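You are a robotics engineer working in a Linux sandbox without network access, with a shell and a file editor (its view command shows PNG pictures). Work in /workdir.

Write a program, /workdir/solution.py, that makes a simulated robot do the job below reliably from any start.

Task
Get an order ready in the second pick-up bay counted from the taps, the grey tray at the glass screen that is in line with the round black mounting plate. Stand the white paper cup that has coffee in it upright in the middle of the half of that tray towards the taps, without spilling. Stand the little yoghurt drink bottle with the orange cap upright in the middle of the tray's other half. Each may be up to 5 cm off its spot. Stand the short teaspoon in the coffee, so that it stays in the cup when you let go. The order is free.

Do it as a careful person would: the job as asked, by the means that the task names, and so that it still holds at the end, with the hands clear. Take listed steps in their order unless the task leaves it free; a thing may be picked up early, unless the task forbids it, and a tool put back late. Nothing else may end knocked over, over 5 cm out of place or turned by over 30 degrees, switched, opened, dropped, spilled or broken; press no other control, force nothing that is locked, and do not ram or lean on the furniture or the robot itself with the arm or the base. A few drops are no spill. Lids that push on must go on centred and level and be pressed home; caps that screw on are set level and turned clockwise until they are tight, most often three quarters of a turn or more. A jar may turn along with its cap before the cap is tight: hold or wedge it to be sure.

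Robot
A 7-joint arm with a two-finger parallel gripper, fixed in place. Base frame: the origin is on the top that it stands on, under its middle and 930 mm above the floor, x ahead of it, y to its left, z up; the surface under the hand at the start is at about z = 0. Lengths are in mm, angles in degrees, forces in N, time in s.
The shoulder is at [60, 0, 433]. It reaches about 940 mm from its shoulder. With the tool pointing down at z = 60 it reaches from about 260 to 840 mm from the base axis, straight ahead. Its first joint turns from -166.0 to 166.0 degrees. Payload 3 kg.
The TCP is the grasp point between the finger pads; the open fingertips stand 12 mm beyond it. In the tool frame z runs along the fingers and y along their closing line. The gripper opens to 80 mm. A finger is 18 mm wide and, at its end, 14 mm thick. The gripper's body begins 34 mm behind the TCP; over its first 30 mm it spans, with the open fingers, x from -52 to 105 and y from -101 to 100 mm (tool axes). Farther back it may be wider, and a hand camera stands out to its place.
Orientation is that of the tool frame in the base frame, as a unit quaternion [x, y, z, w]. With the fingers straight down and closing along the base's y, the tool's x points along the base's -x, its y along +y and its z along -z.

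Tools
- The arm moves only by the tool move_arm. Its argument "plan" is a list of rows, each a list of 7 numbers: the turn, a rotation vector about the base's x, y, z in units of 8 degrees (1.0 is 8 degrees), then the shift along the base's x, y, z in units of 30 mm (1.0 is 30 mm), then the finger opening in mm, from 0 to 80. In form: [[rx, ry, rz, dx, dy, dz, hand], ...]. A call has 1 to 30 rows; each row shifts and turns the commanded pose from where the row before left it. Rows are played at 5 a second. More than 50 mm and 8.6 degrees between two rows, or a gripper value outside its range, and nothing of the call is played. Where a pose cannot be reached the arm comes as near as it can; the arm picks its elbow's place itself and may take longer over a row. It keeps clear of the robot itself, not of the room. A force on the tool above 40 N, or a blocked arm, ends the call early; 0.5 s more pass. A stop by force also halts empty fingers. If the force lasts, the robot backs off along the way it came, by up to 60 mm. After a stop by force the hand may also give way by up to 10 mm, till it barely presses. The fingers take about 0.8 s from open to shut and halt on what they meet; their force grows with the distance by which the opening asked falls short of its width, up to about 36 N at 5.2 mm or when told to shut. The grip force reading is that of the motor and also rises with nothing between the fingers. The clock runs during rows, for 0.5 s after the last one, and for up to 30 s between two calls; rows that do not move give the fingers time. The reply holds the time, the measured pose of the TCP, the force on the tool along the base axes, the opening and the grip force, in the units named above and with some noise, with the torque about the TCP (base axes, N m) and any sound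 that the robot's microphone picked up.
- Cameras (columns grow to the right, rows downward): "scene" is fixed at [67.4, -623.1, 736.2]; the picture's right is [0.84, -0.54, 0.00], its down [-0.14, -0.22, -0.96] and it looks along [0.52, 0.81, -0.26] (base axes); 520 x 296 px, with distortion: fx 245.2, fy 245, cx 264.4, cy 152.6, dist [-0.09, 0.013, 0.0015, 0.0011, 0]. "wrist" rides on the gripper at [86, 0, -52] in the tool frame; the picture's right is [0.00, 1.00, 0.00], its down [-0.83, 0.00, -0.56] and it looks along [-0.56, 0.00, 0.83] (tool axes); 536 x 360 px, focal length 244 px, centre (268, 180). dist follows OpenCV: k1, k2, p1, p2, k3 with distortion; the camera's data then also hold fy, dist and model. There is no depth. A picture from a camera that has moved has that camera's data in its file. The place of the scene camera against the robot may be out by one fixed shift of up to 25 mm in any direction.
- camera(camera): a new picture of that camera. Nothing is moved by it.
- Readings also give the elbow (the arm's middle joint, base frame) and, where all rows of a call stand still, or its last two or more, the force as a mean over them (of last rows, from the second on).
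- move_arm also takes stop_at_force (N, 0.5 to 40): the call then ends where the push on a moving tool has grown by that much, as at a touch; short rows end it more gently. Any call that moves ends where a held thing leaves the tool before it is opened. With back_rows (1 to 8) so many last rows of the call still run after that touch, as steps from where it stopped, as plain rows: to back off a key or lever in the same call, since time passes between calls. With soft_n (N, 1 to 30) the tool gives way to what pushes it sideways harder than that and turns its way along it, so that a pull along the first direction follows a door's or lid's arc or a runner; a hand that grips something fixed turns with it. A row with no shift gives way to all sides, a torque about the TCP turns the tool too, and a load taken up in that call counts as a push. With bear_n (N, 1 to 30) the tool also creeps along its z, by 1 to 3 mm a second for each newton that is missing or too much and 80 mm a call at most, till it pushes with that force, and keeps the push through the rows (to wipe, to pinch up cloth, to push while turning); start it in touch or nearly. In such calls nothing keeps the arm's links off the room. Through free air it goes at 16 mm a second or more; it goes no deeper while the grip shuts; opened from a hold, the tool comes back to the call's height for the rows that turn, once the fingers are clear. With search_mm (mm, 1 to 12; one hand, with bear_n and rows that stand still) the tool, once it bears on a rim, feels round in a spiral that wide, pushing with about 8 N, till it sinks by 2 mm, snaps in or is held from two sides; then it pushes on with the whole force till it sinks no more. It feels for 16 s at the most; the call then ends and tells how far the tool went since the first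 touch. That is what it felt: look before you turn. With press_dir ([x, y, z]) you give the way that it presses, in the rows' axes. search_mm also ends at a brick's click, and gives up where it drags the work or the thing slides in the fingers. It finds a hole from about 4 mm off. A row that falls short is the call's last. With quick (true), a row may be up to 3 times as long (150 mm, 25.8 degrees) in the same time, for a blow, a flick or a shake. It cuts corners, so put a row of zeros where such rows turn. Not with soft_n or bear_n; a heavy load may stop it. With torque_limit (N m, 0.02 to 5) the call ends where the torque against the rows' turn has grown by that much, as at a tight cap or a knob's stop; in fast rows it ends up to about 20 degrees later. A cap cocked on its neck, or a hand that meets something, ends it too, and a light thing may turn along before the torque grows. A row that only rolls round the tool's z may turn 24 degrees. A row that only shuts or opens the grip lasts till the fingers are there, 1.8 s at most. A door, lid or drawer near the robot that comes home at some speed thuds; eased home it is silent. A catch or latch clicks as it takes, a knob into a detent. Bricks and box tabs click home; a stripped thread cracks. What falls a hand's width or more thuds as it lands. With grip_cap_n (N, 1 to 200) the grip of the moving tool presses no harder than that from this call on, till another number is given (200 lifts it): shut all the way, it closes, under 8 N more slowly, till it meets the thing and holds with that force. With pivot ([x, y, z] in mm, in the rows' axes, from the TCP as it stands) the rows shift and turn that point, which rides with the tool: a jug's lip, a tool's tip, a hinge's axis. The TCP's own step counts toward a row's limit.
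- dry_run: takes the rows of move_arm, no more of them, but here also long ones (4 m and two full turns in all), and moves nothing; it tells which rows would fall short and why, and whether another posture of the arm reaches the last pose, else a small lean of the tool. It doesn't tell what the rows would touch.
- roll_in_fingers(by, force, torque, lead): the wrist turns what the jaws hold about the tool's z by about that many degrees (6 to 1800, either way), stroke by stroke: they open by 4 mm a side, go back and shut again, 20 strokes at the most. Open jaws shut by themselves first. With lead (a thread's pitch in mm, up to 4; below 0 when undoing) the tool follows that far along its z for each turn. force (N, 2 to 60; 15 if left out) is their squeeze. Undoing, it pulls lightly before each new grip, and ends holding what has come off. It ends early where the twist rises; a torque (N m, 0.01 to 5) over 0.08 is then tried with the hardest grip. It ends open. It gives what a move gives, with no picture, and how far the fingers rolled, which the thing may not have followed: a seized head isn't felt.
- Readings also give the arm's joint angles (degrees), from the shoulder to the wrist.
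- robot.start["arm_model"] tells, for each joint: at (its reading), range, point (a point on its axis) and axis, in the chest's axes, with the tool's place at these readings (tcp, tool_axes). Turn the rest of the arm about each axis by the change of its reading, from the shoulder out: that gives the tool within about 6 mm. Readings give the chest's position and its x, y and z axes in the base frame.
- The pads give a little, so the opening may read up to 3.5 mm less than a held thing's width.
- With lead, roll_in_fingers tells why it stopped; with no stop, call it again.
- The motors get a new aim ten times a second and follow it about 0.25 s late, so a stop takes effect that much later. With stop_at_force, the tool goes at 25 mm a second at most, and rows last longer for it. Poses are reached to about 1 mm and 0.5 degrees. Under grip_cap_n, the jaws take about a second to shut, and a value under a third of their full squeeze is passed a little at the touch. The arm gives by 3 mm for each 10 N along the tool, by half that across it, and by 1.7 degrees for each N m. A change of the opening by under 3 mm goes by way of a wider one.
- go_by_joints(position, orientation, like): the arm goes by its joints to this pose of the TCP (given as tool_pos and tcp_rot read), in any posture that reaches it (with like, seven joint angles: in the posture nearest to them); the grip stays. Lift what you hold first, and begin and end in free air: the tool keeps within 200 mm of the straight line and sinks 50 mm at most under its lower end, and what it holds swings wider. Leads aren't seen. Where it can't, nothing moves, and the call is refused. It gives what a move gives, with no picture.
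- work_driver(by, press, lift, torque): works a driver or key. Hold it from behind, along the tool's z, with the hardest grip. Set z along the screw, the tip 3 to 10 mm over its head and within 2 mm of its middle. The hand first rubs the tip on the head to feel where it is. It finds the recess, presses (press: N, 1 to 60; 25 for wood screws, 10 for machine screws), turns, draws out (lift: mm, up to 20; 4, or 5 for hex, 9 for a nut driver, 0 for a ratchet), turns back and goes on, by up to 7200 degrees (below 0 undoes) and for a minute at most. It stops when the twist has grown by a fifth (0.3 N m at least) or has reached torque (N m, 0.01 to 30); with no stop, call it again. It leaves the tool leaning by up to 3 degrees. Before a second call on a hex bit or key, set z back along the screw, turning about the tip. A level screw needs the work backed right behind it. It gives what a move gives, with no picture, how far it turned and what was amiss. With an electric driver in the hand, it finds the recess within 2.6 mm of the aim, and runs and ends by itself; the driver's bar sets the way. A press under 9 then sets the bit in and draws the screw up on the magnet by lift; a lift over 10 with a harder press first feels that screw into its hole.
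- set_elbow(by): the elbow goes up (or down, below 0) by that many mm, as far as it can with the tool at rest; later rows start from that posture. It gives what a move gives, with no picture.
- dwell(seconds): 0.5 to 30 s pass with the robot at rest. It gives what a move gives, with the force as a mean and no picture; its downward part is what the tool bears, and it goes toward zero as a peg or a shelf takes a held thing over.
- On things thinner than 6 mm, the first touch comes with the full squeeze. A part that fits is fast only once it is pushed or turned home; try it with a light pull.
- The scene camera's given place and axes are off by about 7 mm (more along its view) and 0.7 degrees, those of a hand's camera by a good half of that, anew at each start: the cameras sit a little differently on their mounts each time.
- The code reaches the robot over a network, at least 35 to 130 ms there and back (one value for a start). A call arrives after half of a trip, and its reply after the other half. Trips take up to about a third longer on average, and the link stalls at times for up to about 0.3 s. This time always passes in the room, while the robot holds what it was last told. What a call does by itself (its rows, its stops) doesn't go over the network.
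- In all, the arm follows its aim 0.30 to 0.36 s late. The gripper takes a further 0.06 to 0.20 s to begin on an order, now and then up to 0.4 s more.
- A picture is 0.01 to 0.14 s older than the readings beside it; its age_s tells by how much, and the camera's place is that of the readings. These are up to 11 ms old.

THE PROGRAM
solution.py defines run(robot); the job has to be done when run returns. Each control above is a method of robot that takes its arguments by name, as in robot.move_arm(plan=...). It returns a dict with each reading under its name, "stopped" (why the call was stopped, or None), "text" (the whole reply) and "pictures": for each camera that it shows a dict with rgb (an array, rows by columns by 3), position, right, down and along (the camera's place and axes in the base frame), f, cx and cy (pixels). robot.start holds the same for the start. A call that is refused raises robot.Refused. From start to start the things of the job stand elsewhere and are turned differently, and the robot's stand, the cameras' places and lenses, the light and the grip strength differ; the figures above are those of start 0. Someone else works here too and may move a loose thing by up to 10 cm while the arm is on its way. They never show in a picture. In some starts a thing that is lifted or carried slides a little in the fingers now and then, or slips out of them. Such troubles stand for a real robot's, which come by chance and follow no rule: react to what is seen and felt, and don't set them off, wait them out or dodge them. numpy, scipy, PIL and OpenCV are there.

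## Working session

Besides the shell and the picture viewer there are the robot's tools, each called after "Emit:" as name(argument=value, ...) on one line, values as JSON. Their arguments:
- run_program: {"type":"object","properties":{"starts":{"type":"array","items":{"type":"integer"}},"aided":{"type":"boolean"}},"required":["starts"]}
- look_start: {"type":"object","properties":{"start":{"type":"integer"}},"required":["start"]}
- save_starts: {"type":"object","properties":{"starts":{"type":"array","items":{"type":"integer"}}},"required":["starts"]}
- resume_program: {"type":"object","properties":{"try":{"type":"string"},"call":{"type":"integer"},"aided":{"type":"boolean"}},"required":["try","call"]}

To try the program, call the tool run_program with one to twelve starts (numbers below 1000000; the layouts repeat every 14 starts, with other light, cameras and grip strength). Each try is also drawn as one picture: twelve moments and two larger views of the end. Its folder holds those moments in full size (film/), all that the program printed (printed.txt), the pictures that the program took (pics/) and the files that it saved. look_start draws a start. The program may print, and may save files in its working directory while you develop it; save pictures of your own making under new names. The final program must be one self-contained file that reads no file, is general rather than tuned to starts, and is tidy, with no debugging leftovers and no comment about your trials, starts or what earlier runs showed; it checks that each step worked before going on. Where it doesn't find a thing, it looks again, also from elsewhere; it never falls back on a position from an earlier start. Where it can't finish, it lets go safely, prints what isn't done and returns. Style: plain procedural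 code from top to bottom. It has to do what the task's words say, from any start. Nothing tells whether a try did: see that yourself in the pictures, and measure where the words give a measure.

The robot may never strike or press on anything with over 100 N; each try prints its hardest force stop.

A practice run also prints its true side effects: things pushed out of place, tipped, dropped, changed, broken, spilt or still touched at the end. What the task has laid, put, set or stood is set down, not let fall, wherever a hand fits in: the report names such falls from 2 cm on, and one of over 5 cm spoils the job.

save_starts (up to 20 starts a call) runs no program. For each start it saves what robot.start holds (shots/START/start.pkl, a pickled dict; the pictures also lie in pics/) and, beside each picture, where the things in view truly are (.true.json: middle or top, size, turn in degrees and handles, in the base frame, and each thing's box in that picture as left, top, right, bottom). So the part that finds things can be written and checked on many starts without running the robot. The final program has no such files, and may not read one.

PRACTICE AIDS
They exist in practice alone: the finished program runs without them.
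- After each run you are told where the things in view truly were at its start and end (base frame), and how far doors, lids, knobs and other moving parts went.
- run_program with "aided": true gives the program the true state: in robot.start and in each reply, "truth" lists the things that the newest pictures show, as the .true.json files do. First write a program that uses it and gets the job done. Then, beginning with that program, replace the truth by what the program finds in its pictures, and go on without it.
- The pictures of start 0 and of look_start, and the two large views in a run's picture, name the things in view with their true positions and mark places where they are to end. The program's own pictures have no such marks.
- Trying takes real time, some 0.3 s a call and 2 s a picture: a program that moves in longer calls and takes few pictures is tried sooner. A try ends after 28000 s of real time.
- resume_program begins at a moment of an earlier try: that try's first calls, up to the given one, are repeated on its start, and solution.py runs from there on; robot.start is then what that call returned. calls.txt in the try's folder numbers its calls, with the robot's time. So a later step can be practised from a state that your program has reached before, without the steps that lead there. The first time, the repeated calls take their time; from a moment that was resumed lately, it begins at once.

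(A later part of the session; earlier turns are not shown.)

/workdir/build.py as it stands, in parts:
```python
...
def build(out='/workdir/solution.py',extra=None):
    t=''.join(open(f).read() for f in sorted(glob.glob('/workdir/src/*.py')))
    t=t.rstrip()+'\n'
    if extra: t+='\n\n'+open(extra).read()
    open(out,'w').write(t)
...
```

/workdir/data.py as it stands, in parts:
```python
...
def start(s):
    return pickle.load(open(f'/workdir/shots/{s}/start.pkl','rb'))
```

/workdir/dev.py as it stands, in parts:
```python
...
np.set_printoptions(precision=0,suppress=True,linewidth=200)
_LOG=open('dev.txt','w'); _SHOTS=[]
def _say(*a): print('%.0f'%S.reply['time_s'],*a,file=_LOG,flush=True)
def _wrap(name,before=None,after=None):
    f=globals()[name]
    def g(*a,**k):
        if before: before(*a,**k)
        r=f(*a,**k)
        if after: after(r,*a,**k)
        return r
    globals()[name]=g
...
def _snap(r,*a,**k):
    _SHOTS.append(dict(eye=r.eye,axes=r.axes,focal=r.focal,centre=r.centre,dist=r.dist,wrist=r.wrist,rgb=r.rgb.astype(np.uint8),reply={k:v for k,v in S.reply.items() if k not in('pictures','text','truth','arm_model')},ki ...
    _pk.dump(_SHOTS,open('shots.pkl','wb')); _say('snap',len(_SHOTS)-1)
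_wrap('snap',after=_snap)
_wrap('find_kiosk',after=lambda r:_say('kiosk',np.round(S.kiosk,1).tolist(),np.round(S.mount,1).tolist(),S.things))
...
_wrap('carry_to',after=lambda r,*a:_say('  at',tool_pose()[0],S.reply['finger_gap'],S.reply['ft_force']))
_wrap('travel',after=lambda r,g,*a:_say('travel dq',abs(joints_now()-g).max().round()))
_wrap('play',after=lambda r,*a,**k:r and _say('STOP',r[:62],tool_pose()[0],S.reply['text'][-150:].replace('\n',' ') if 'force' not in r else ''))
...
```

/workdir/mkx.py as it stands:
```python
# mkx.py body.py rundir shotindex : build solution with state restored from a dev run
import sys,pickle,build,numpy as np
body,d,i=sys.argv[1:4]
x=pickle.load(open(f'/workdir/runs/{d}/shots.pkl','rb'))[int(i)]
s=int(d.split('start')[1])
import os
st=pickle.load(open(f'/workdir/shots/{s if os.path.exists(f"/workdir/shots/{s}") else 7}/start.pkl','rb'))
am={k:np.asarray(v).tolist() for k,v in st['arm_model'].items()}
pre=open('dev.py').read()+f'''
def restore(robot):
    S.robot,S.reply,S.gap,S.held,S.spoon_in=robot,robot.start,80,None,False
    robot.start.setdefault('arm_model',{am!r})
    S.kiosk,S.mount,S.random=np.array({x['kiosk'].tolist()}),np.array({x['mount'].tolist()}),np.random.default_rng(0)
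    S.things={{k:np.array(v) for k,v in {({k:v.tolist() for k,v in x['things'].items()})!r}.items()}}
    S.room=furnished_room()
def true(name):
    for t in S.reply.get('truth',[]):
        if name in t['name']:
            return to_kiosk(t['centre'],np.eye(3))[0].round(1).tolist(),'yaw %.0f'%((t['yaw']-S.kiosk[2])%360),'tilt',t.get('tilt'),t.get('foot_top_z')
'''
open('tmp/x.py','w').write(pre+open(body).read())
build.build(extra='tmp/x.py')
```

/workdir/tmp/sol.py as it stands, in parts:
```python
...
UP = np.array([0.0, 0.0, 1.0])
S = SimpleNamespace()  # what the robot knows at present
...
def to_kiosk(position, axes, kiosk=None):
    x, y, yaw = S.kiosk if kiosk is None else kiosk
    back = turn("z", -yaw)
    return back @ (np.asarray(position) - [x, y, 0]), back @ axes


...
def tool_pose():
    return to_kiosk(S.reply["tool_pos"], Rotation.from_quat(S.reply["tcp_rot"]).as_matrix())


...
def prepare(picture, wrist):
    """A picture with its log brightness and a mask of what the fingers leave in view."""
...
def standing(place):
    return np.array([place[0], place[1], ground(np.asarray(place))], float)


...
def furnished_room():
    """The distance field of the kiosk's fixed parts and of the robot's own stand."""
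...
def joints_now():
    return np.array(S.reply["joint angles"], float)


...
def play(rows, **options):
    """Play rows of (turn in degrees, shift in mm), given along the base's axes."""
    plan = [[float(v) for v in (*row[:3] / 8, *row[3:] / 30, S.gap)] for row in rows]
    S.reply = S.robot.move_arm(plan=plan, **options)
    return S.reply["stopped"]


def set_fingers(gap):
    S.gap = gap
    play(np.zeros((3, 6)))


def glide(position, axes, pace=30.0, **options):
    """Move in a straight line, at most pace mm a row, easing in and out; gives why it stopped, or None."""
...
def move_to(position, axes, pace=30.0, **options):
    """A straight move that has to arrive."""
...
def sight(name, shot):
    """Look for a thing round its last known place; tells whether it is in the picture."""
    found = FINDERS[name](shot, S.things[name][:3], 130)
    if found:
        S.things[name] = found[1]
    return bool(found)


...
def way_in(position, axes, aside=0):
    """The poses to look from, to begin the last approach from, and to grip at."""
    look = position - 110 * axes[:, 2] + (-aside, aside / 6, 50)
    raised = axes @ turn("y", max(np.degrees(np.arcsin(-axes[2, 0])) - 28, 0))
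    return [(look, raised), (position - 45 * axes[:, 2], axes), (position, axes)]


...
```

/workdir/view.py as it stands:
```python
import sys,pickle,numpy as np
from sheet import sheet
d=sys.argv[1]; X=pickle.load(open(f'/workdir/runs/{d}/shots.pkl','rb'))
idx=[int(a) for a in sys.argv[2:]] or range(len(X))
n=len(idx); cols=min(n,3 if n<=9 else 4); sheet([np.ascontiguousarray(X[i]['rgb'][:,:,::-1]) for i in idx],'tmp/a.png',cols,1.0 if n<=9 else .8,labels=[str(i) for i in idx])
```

Emit:
run_program(starts=[18,33,20,7,36,149,94,11,26,41])

```text
start 18: the program ran to its end; ended at 195 s after 109 calls; force stops 0; side effects: none; picture: runs/020_start18/film.png
truly, at the start (base frame, mm): large paper cup middle [686.0, 298.0, 55.0], turned -82.0 degrees; second pick-up bay top [471.0, 512.0, 4.0], turned 135.0 degrees; yoghurt drink middle [592.0, 209.0, 52.0], turned 163.0 degrees; teaspoon middle [274.0, 475.0, 7.0], turned -37.0 degrees; clear plastic cup middle [509.0, 110.0, 85.0], turned -135.0 degrees; lid middle [592.0, 209.0, 102.0], turned 163.0 degrees; clear plastic cup middle [509.0, 110.0, 77.0], turned -68.0 degrees; clear plastic cup middle [509.0, 110.0, 69.0], turned 0.0 degrees; clear plastic cup middle [509.0, 110.0, 61.0], turned 67.0 degrees
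truly, at the end (base frame, mm): large paper cup middle [485.0, 463.0, 59.0], turned -59.0 degrees; second pick-up bay top [471.0, 512.0, 4.0], turned 135.0 degrees; yoghurt drink middle [419.0, 536.0, 56.0], turned -116.0 degrees; teaspoon middle [495.0, 479.0, 76.0], turned -123.0 degrees; lid middle [419.0, 536.0, 106.0], turned -116.0 degrees; second hatch shutter middle [533.0, 573.0, 79.0], slid to 0.0 (shut 0.0, open 158.0); clear plastic cup middle [509.0, 110.0, 85.0], turned -135.0 degrees; clear plastic cup middle [509.0, 110.0, 77.0], turned -68.0 degrees; clear plastic cup middle [509.0, 110.0, 69.0], turned 0.0 degrees; clear plastic cup middle [509.0, 110.0, 61.0], turned 67.0 degrees
truly, parts that move: second hatch shutter slides from 0 (shut) to 158 (open) mm: 0 at the start, 0 to 0 on the way, 0 at the end; third hatch shutter slides from 0 (shut) to 158 (open) mm: 0 at the start, 0 to 0 on the way, 0 at the end
The order is ready.

start 33: the program ran to its end; ended at 524 s after 331 calls; force stops 0; side effects: none; picture: runs/020_start33/film.png
truly, at the start (base frame, mm): large paper cup middle [901.0, -61.0, 55.0], turned -125.0 degrees; second pick-up bay top [436.0, 547.0, 4.0], turned 135.0 degrees; yoghurt drink middle [611.0, 171.0, 52.0], turned -81.0 degrees; teaspoon middle [256.0, 512.0, 7.0], turned 101.0 degrees; clear plastic cup middle [474.0, 146.0, 85.0], turned -135.0 degrees; clear plastic cup middle [474.0, 146.0, 77.0], turned -68.0 degrees; clear plastic cup middle [474.0, 146.0, 69.0], turned 0.0 degrees; clear plastic cup middle [474.0, 146.0, 61.0], turned 67.0 degrees; lid middle [611.0, 171.0, 102.0], turned -81.0 degrees
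truly, at the end (base frame, mm): large paper cup middle [453.0, 495.0, 59.0], turned -72.0 degrees; yoghurt drink middle [384.0, 572.0, 56.0], turned 141.0 degrees; teaspoon middle [454.0, 517.0, 77.0], turned -89.0 degrees; lid middle [384.0, 572.0, 106.0], turned 141.0 degrees; second hatch shutter middle [498.0, 609.0, 79.0], slid to 0.0 (shut 0.0, open 158.0); clear plastic cup middle [474.0, 146.0, 85.0], turned -135.0 degrees; clear plastic cup middle [474.0, 146.0, 77.0], turned -68.0 degrees; clear plastic cup middle [474.0, 146.0, 69.0], turned 0.0 degrees; clear plastic cup middle [474.0, 146.0, 61.0], turned 67.0 degrees; small paper cup middle [18.0, 578.0, 79.0], turned 135.0 degrees
truly, parts that move: second hatch shutter slides from 0 (shut) to 158 (open) mm: 0 at the start, 0 to 0 on the way, 0 at the end; third hatch shutter slides from 0 (shut) to 158 (open) mm: 0 at the start, 0 to 0 on the way, 0 at the end; hatch power switch turns from 0 (shut) to 24 (open) degrees: 24 at the start, 24 to 24 on the way, 24 at the end
Trouble: the spoon slipped out of the fingers.
Trouble: the spoon was not found.
Trouble: the spoon was not found.
The order is ready.

start 20: the program ran to its end; ended at 251 s after 143 calls; force stops 0; side effects: none; picture: runs/020_start20/film.png
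truly, at the start (base frame, mm): large paper cup middle [765.0, 49.0, 55.0], turned 121.0 degrees; second pick-up bay top [471.0, 512.0, 4.0], turned 135.0 degrees; yoghurt drink middle [595.0, 289.0, 52.0], turned -66.0 degrees; teaspoon middle [226.0, 564.0, 7.0], turned -97.0 degrees; clear plastic cup middle [509.0, 110.0, 85.0], turned -135.0 degrees; clear plastic cup middle [509.0, 110.0, 77.0], turned -68.0 degrees; clear plastic cup middle [509.0, 110.0, 69.0], turned 0.0 degrees; clear plastic cup middle [509.0, 110.0, 61.0], turned 67.0 degrees; lid middle [595.0, 289.0, 102.0], turned -66.0 degrees; clear plastic cup middle [630.0, -2.0, 85.0], turned 157.0 degrees; clear plastic cup middle [630.0, -2.0, 77.0], turned -135.0 degrees; clear plastic cup middle [630.0, -2.0, 69.0], turned -68.0 degrees
truly, at the end (base frame, mm): large paper cup middle [488.0, 465.0, 59.0], turned -176.0 degrees; second pick-up bay top [471.0, 512.0, 4.0], turned 135.0 degrees; yoghurt drink middle [418.0, 534.0, 56.0], turned -46.0 degrees; teaspoon middle [500.0, 481.0, 76.0], turned -126.0 degrees; lid middle [418.0, 534.0, 106.0], turned -46.0 degrees; second hatch shutter middle [533.0, 573.0, 79.0], slid to 0.0 (shut 0.0, open 158.0); clear plastic cup middle [509.0, 110.0, 85.0], turned -135.0 degrees; clear plastic cup middle [509.0, 110.0, 77.0], turned -68.0 degrees; clear plastic cup middle [509.0, 110.0, 69.0], turned 0.0 degrees; clear plastic cup middle [509.0, 110.0, 61.0], turned 67.0 degrees; small paper cup middle [54.0, 543.0, 79.0], turned 135.0 degrees
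truly, parts that move: second hatch shutter slides from 0 (shut) to 158 (open) mm: 0 at the start, 0 to 0 on the way, 0 at the end; first hatch shutter slides from 0 (shut) to 158 (open) mm: 0 at the start, 0 to 0 on the way, 0 at the end
The order is ready.

start 7: the program ran to its end; ended at 235 s after 125 calls; force stops 0; side effects: none; picture: runs/020_start7/film.png
truly, at the start (base frame, mm): large paper cup middle [788.0, 40.0, 55.0], turned -125.0 degrees; second pick-up bay top [259.0, 582.0, 4.0], turned 135.0 degrees; yoghurt drink middle [531.0, 146.0, 52.0], turned 165.0 degrees; teaspoon middle [222.0, 402.0, 7.0], turned -122.0 degrees; clear plastic cup middle [297.0, 181.0, 85.0], turned -135.0 degrees; clear plastic cup middle [297.0, 181.0, 77.0], turned -67.0 degrees; clear plastic cup middle [297.0, 181.0, 69.0], turned 0.0 degrees; clear plastic cup middle [297.0, 181.0, 61.0], turned 68.0 degrees
truly, at the end (base frame, mm): large paper cup middle [276.0, 531.0, 59.0], turned -94.0 degrees; second pick-up bay top [259.0, 582.0, 4.0], turned 135.0 degrees; yoghurt drink middle [206.0, 610.0, 56.0], turned 86.0 degrees; teaspoon middle [283.0, 554.0, 77.0], turned -110.0 degrees; lid middle [206.0, 610.0, 106.0], turned 86.0 degrees; second hatch shutter middle [321.0, 644.0, 79.0], slid to 0.0 (shut 0.0, open 158.0); clear plastic cup middle [297.0, 181.0, 85.0], turned -135.0 degrees
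truly, parts that move: second hatch shutter slides from 0 (shut) to 158 (open) mm: 0 at the start, 0 to 0 on the way, 0 at the end
The order is ready.

start 36: the program ran to its end; ended at 1722 s after 1272 calls; force stops 1, the hardest at 40 N; side effects: yoghurt drink tipped; picture: runs/020_start36/film.png
truly, at the start (base frame, mm): large paper cup middle [880.0, -74.0, 55.0], turned -30.0 degrees; second pick-up bay top [471.0, 512.0, 4.0], turned 135.0 degrees; yoghurt drink middle [601.0, 303.0, 52.0], turned -56.0 degrees; teaspoon middle [209.0, 477.0, 7.0], turned -47.0 degrees; small paper cup middle [54.0, 543.0, 79.0], turned 135.0 degrees; small paper cup middle [-68.0, 419.0, 79.0], turned -158.0 degrees; small paper cup middle [-68.0, 419.0, 71.0], turned -90.0 degrees; clear plastic cup middle [509.0, 110.0, 85.0], turned -135.0 degrees; lid middle [601.0, 303.0, 102.0], turned -56.0 degrees; clear plastic cup middle [509.0, 110.0, 77.0], turned -68.0 degrees; clear plastic cup middle [509.0, 110.0, 69.0], turned 0.0 degrees; clear plastic cup middle [509.0, 110.0, 61.0], turned 67.0 degrees; second hatch shutter middle [533.0, 573.0, 79.0], slid to 0.0 (shut 0.0, open 158.0)
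truly, at the end (base frame, mm): 
truly, parts that move: second hatch shutter slides from 0 (shut) to 158 (open) mm: 0 at the start, 0 to 0 on the way, 0 at the end; third hatch shutter slides from 0 (shut) to 158 (open) mm: 0 at the start, 0 to 0 on the way, 0 at the end; hatch power switch turns from 0 (shut) to 24 (open) degrees: 24 at the start, 24 to 24 on the way, 24 at the end; first hatch release key slides from 0 (shut) to 2 (open) mm: -0 at the start, -0 to -0 on the way, -0 at the end; first hatch shutter slides from 0 (shut) to 158 (open) mm: 0 at the start, 0 to 0 on the way, 0 at the end
Trouble: the bottle slipped out of the fingers.
Trouble: the bottle was not found.
Trouble: the bottle was not found.
Trouble: the bottle was not found.
Trouble: the bottle was not found.
Trouble: the bottle was not found.
Trouble: the bottle was not found.
Trouble: the bottle was not found.
Trouble: the bottle was not found.
Trouble: the bottle was not found.
Trouble: the bottle was not found.
Trouble: the bottle was not found.
Trouble: the bottle was not found.
Not done: bottle, cup, spoon

start 149: the program ran to its end; ended at 228 s after 122 calls; force stops 0; side effects: none; picture: runs/020_start149/film.png
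truly, at the start (base frame, mm): large paper cup middle [577.0, -484.0, 55.0], turned -169.0 degrees; second pick-up bay top [695.0, 79.0, 4.0], turned 90.0 degrees; yoghurt drink middle [547.0, -178.0, 52.0], turned -17.0 degrees; teaspoon middle [544.0, -55.0, 7.0], turned 150.0 degrees; lid middle [547.0, -178.0, 102.0], turned -17.0 degrees; clear plastic cup middle [438.0, -232.0, 85.0], turned -180.0 degrees; clear plastic cup middle [438.0, -232.0, 77.0], turned -112.0 degrees; clear plastic cup middle [438.0, -232.0, 69.0], turned -45.0 degrees; clear plastic cup middle [438.0, -232.0, 61.0], turned 23.0 degrees; second hatch shutter middle [782.0, 79.0, 79.0], slid to 0.0 (shut 0.0, open 158.0)
truly, at the end (base frame, mm): large paper cup middle [673.0, 30.0, 59.0], turned -100.0 degrees; second pick-up bay top [695.0, 79.0, 4.0], turned 90.0 degrees; yoghurt drink middle [675.0, 132.0, 56.0], turned 63.0 degrees; teaspoon middle [691.0, 31.0, 75.0], turned -175.0 degrees; lid middle [675.0, 132.0, 106.0], turned 63.0 degrees; second hatch shutter middle [782.0, 79.0, 79.0], slid to 0.0 (shut 0.0, open 158.0); clear plastic cup middle [438.0, -232.0, 85.0], turned -180.0 degrees; clear plastic cup middle [438.0, -232.0, 77.0], turned -112.0 degrees; clear plastic cup middle [438.0, -232.0, 69.0], turned -45.0 degrees; clear plastic cup middle [438.0, -232.0, 61.0], turned 23.0 degrees
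truly, parts that move: second hatch shutter slides from 0 (shut) to 158 (open) mm: 0 at the start, 0 to 0 on the way, 0 at the end
The order is ready.

start 94: the program ran to its end; ended at 237 s after 116 calls; force stops 0; side effects: none; picture: runs/020_start94/film.png
truly, at the start (base frame, mm): large paper cup middle [774.0, 100.0, 55.0], turned -39.0 degrees; second pick-up bay top [259.0, 724.0, 4.0], turned 135.0 degrees; yoghurt drink middle [505.0, 307.0, 52.0], turned 111.0 degrees; teaspoon middle [318.0, 472.0, 7.0], turned 44.0 degrees; iced tea tap middle [482.0, 13.0, 464.0], turned to 0.0 degrees (shut 0.0, open 48.0); tap grate middle [459.0, -10.0, 18.0], turned 135.0 degrees; tap drip pan middle [459.0, -10.0, 10.0], turned 135.0 degrees; clear plastic cup middle [418.0, 210.0, 85.0], turned 157.0 degrees
truly, at the end (base frame, mm): large paper cup middle [288.0, 677.0, 59.0], turned 92.0 degrees; yoghurt drink middle [206.0, 750.0, 56.0], turned -149.0 degrees; teaspoon middle [299.0, 696.0, 77.0], turned -123.0 degrees; lid middle [206.0, 750.0, 106.0], turned -149.0 degrees; second hatch shutter middle [321.0, 786.0, 79.0], slid to 0.0 (shut 0.0, open 158.0)
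truly, parts that move: iced tea tap turns from 0 (shut) to 48 (open) degrees: 0 at the start, 0 to 0 on the way, 0 at the end; second hatch shutter slides from 0 (shut) to 158 (open) mm: 0 at the start, 0 to 0 on the way, 0 at the end
The order is ready.

start 11: the program ran to its end; ended at 203 s after 114 calls; force stops 0; side effects: none; picture: runs/020_start11/film.png
truly, at the start (base frame, mm): large paper cup middle [915.0, -47.0, 55.0], turned -26.0 degrees; second pick-up bay top [471.0, 512.0, 4.0], turned 135.0 degrees; yoghurt drink middle [643.0, 313.0, 52.0], turned -27.0 degrees; teaspoon middle [421.0, 361.0, 9.0], turned -147.0 degrees; lid middle [643.0, 313.0, 102.0], turned -27.0 degrees; clear plastic cup middle [509.0, 110.0, 85.0], turned -135.0 degrees; clear plastic cup middle [509.0, 110.0, 77.0], turned -68.0 degrees; second hatch shutter middle [533.0, 573.0, 79.0], slid to 0.0 (shut 0.0, open 158.0); clear plastic cup middle [509.0, 110.0, 69.0], turned 0.0 degrees; clear plastic cup middle [509.0, 110.0, 61.0], turned 67.0 degrees
truly, at the end (base frame, mm): large paper cup middle [491.0, 462.0, 59.0], turned 17.0 degrees; second pick-up bay top [471.0, 512.0, 4.0], turned 135.0 degrees; yoghurt drink middle [415.0, 533.0, 56.0], turned -28.0 degrees; teaspoon middle [511.0, 487.0, 81.0], turned -114.0 degrees; lid middle [415.0, 533.0, 106.0], turned -28.0 degrees; second hatch shutter middle [533.0, 573.0, 79.0], slid to 0.0 (shut 0.0, open 158.0); clear plastic cup middle [509.0, 110.0, 85.0], turned -135.0 degrees; clear plastic cup middle [509.0, 110.0, 77.0], turned -68.0 degrees; clear plastic cup middle [509.0, 110.0, 69.0], turned 0.0 degrees; clear plastic cup middle [509.0, 110.0, 61.0], turned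 67.0 degrees
truly, parts that move: second hatch shutter slides from 0 (shut) to 158 (open) mm: 0 at the start, 0 to 0 on the way, 0 at the end; first hatch shutter slides from 0 (shut) to 158 (open) mm: 0 at the start, 0 to 0 on the way, 0 at the end
The order is ready.

start 26: the program ran to its end; ended at 257 s after 151 calls; force stops 0; side effects: none; picture: runs/020_start26/film.png
truly, at the start (base frame, mm): large paper cup middle [743.0, 57.0, 55.0], turned -83.0 degrees; second pick-up bay top [471.0, 512.0, 4.0], turned 135.0 degrees; yoghurt drink middle [711.0, 245.0, 52.0], turned 78.0 degrees; teaspoon middle [585.0, 317.0, 7.0], turned -141.0 degrees; clear plastic cup middle [509.0, 110.0, 85.0], turned -135.0 degrees; clear plastic cup middle [509.0, 110.0, 77.0], turned -68.0 degrees; clear plastic cup middle [509.0, 110.0, 69.0], turned 0.0 degrees
truly, at the end (base frame, mm): large paper cup middle [488.0, 462.0, 59.0], turned -23.0 degrees; second pick-up bay top [471.0, 512.0, 4.0], turned 135.0 degrees; yoghurt drink middle [420.0, 536.0, 56.0], turned 89.0 degrees; teaspoon middle [504.0, 474.0, 76.0], turned -146.0 degrees; lid middle [420.0, 536.0, 106.0], turned 89.0 degrees; second hatch shutter middle [533.0, 573.0, 79.0], slid to 0.0 (shut 0.0, open 158.0); clear plastic cup middle [509.0, 110.0, 85.0], turned -135.0 degrees; clear plastic cup middle [509.0, 110.0, 77.0], turned -68.0 degrees; clear plastic cup middle [509.0, 110.0, 69.0], turned 0.0 degrees; clear plastic cup middle [509.0, 110.0, 61.0], turned 67.0 degrees
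truly, parts that move: second hatch shutter slides from 0 (shut) to 158 (open) mm: 0 at the start, 0 to 0 on the way, 0 at the end
The order is ready.

start 41: the program ran to its end; ended at 273 s after 152 calls; force stops 0; side effects: none; picture: runs/020_start41/film.png
truly, at the start (base frame, mm): large paper cup middle [620.0, -626.0, 55.0], turned -47.0 degrees; second pick-up bay top [695.0, 129.0, 4.0], turned 90.0 degrees; yoghurt drink middle [707.0, -248.0, 52.0], turned -153.0 degrees; teaspoon middle [539.0, 5.0, 7.0], turned -25.0 degrees; clear plastic cup middle [438.0, -182.0, 85.0], turned -180.0 degrees; clear plastic cup middle [438.0, -182.0, 77.0], turned -112.0 degrees; clear plastic cup middle [438.0, -182.0, 69.0], turned -45.0 degrees; clear plastic cup middle [438.0, -182.0, 61.0], turned 23.0 degrees; second hatch shutter middle [782.0, 129.0, 79.0], slid to 0.0 (shut 0.0, open 158.0)
truly, at the end (base frame, mm): large paper cup middle [672.0, 79.0, 59.0], turned 2.0 degrees; second pick-up bay top [695.0, 129.0, 4.0], turned 90.0 degrees; yoghurt drink middle [672.0, 184.0, 56.0], turned -123.0 degrees; teaspoon middle [696.0, 80.0, 77.0], turned -180.0 degrees; lid middle [672.0, 184.0, 106.0], turned -123.0 degrees; second hatch shutter middle [782.0, 129.0, 79.0], slid to 0.0 (shut 0.0, open 158.0); clear plastic cup middle [438.0, -182.0, 85.0], turned -180.0 degrees; clear plastic cup middle [438.0, -182.0, 77.0], turned -112.0 degrees; clear plastic cup middle [438.0, -182.0, 69.0], turned -45.0 degrees; clear plastic cup middle [438.0, -182.0, 61.0], turned 23.0 degrees; small paper cup middle [422.0, 446.0, 79.0], turned 90.0 degrees
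truly, parts that move: second hatch shutter slides from 0 (shut) to 158 (open) mm: 0 at the start, 0 to 0 on the way, 0 at the end; first hatch shutter slides from 0 (shut) to 158 (open) mm: 0 at the start, 0 to 0 on the way, 0 at the end; cold brew tap turns from 0 (shut) to 48 (open) degrees: 0 at the start, 0 to 0 on the way, 0 at the end; iced tea tap turns from 0 (shut) to 48 (open) degrees: 0 at the start, 0 to 0 on the way, 0 at the end; berry soda tap turns from 0 (shut) to 48 (open) degrees: -0 at the start, -0 to -0 on the way, -0 at the end; third hatch shutter slides from 0 (shut) to 158 (open) mm: 0 at the start, 0 to 0 on the way, 0 at the end
The order is ready.
```

```bash
cd /workdir; grep -v "travel dq\| fit " runs/020_start36/dev.txt | cut -c1-135 | sed -n 18,50p; echo; grep -v "travel dq\|snap\| fit " runs/020_start33/dev.txt | cut -c1-125 | sed -n 3,200p | grep -v "  at" | tail -42
```

```text
54 feel False [-103.3, -256.9, 28.4]
55 STOP stopped in row 1: the force on the tool passed its limit at 40 [-103. -258.   28.] 
62 snap 5
62 sight spoon True [-106. -256.   18.  309.]
62 CARRY bottle room 17 merit 37 p [238. -55.  99.] head 80 tilt 35 q [ 79.  25. -42. 132.  88.  13. -76.] lift 15 goal [-54. -20.   4.
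77 snap 6
77 sight bottle True [239. -54.   0.   0.]
81 snap 7
81 sight bottle True [239. -53.   0.   0.]
85 shut 32.8 39.9 [240. -54. 100.]
87   at [239. -54. 117.] 32.0 [0.9, -0.2, -0.4]
89   at [ 164. -124.  118.] 32.2 [-0.4, 0.6, 0.1]
93 STOP stopped in row 13: the held thing left the tool; the commanded [ -53. -125.  118.] .0], [0.0, 0.0, 1.0]] stops so far: 1, the h
93 WITHDRAW bottle
108 snap 8
108 sight bottle False [ -53. -125.    0.    0.]
111 snap 9
111 sight bottle False [ -53. -125.    0.    0.]
116 snap 10
116 sight bottle False [ -53. -125.    0.    0.]
124 snap 11
133 snap 12
139 snap 13
144 snap 14
150 snap 15
157 snap 16
163 snap 17
173 snap 18
179 snap 19
182 snap 20
186 snap 21
189 snap 22
198 snap 23

162 STOP stopped in row 10: the force on the tool changed by as much as [ 13. -30. 102.] 
162 feel True [12.6, -29.8, 101.9]
172 sight cup True [ 49. -24.   4.   0.]
172 dip 40 room 17 merit 42 p [ 49. -45. 167.] head 90 tilt 43 q [ -23.   72.   79.  124. -124.   50.   75.]
172 STEEP room 18 merit 45 p [ 122. -223.   23.] head 49 tilt 40 q [ 73.  47. -44. 109.  45.  84.  -1.]
178 sight spoon True [  83. -262.   18.  229.]
182 sight spoon True [  85. -259.   18.  229.]
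187 shut 8.2 21.8 [ 118. -220.   24.]
192 dip 40 room 14 merit 40 p [ 45. -45. 167.] head 80 tilt 43 q [ -18.   61.   75.  123. -121.   51.   90.]
206 WITHDRAW spoon
212 sight cup True [ 49. -23.   4.   0.]
212 sight bottle True [-55. -17.   4.   0.]
212 notch 0.27
215 sight cup True [ 49. -21.   4.   0.]
215 sight bottle True [-54. -16.   4.   0.]
215 notch 0.26
219 sight cup True [ 49. -24.   4.   0.]
219 sight bottle True [-56. -18.   4.   0.]
219 notch 0.27
222 sight spoon False [ 50. -14.   4.   0.]
226 sight spoon False [ 50. -14.   4.   0.]
231 sight spoon False [ 50. -14.   4.   0.]
364 WITHDRAW spoon
371 sight cup True [ 49. -23.   4.   0.]
371 sight bottle True [-56. -18.   4.   0.]
371 notch 0.12
374 sight cup True [ 49. -21.   4.   0.]
374 sight bottle True [-54. -16.   4.   0.]
374 notch 0.22
378 sight cup True [ 49. -24.   4.   0.]
378 sight bottle True [-56. -18.   4.   0.]
378 notch 0.12
510 WITHDRAW spoon
517 sight cup True [ 49. -23.   4.   0.]
517 sight bottle True [-55. -18.   4.   0.]
517 notch 0.16
520 sight cup True [ 49. -21.   4.   0.]
520 sight bottle True [-55. -16.   4.   0.]
520 notch 0.29
524 sight cup True [ 49. -24.   4.   0.]
524 sight bottle True [-56. -19.   4.   0.]
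524 notch 0.49
```

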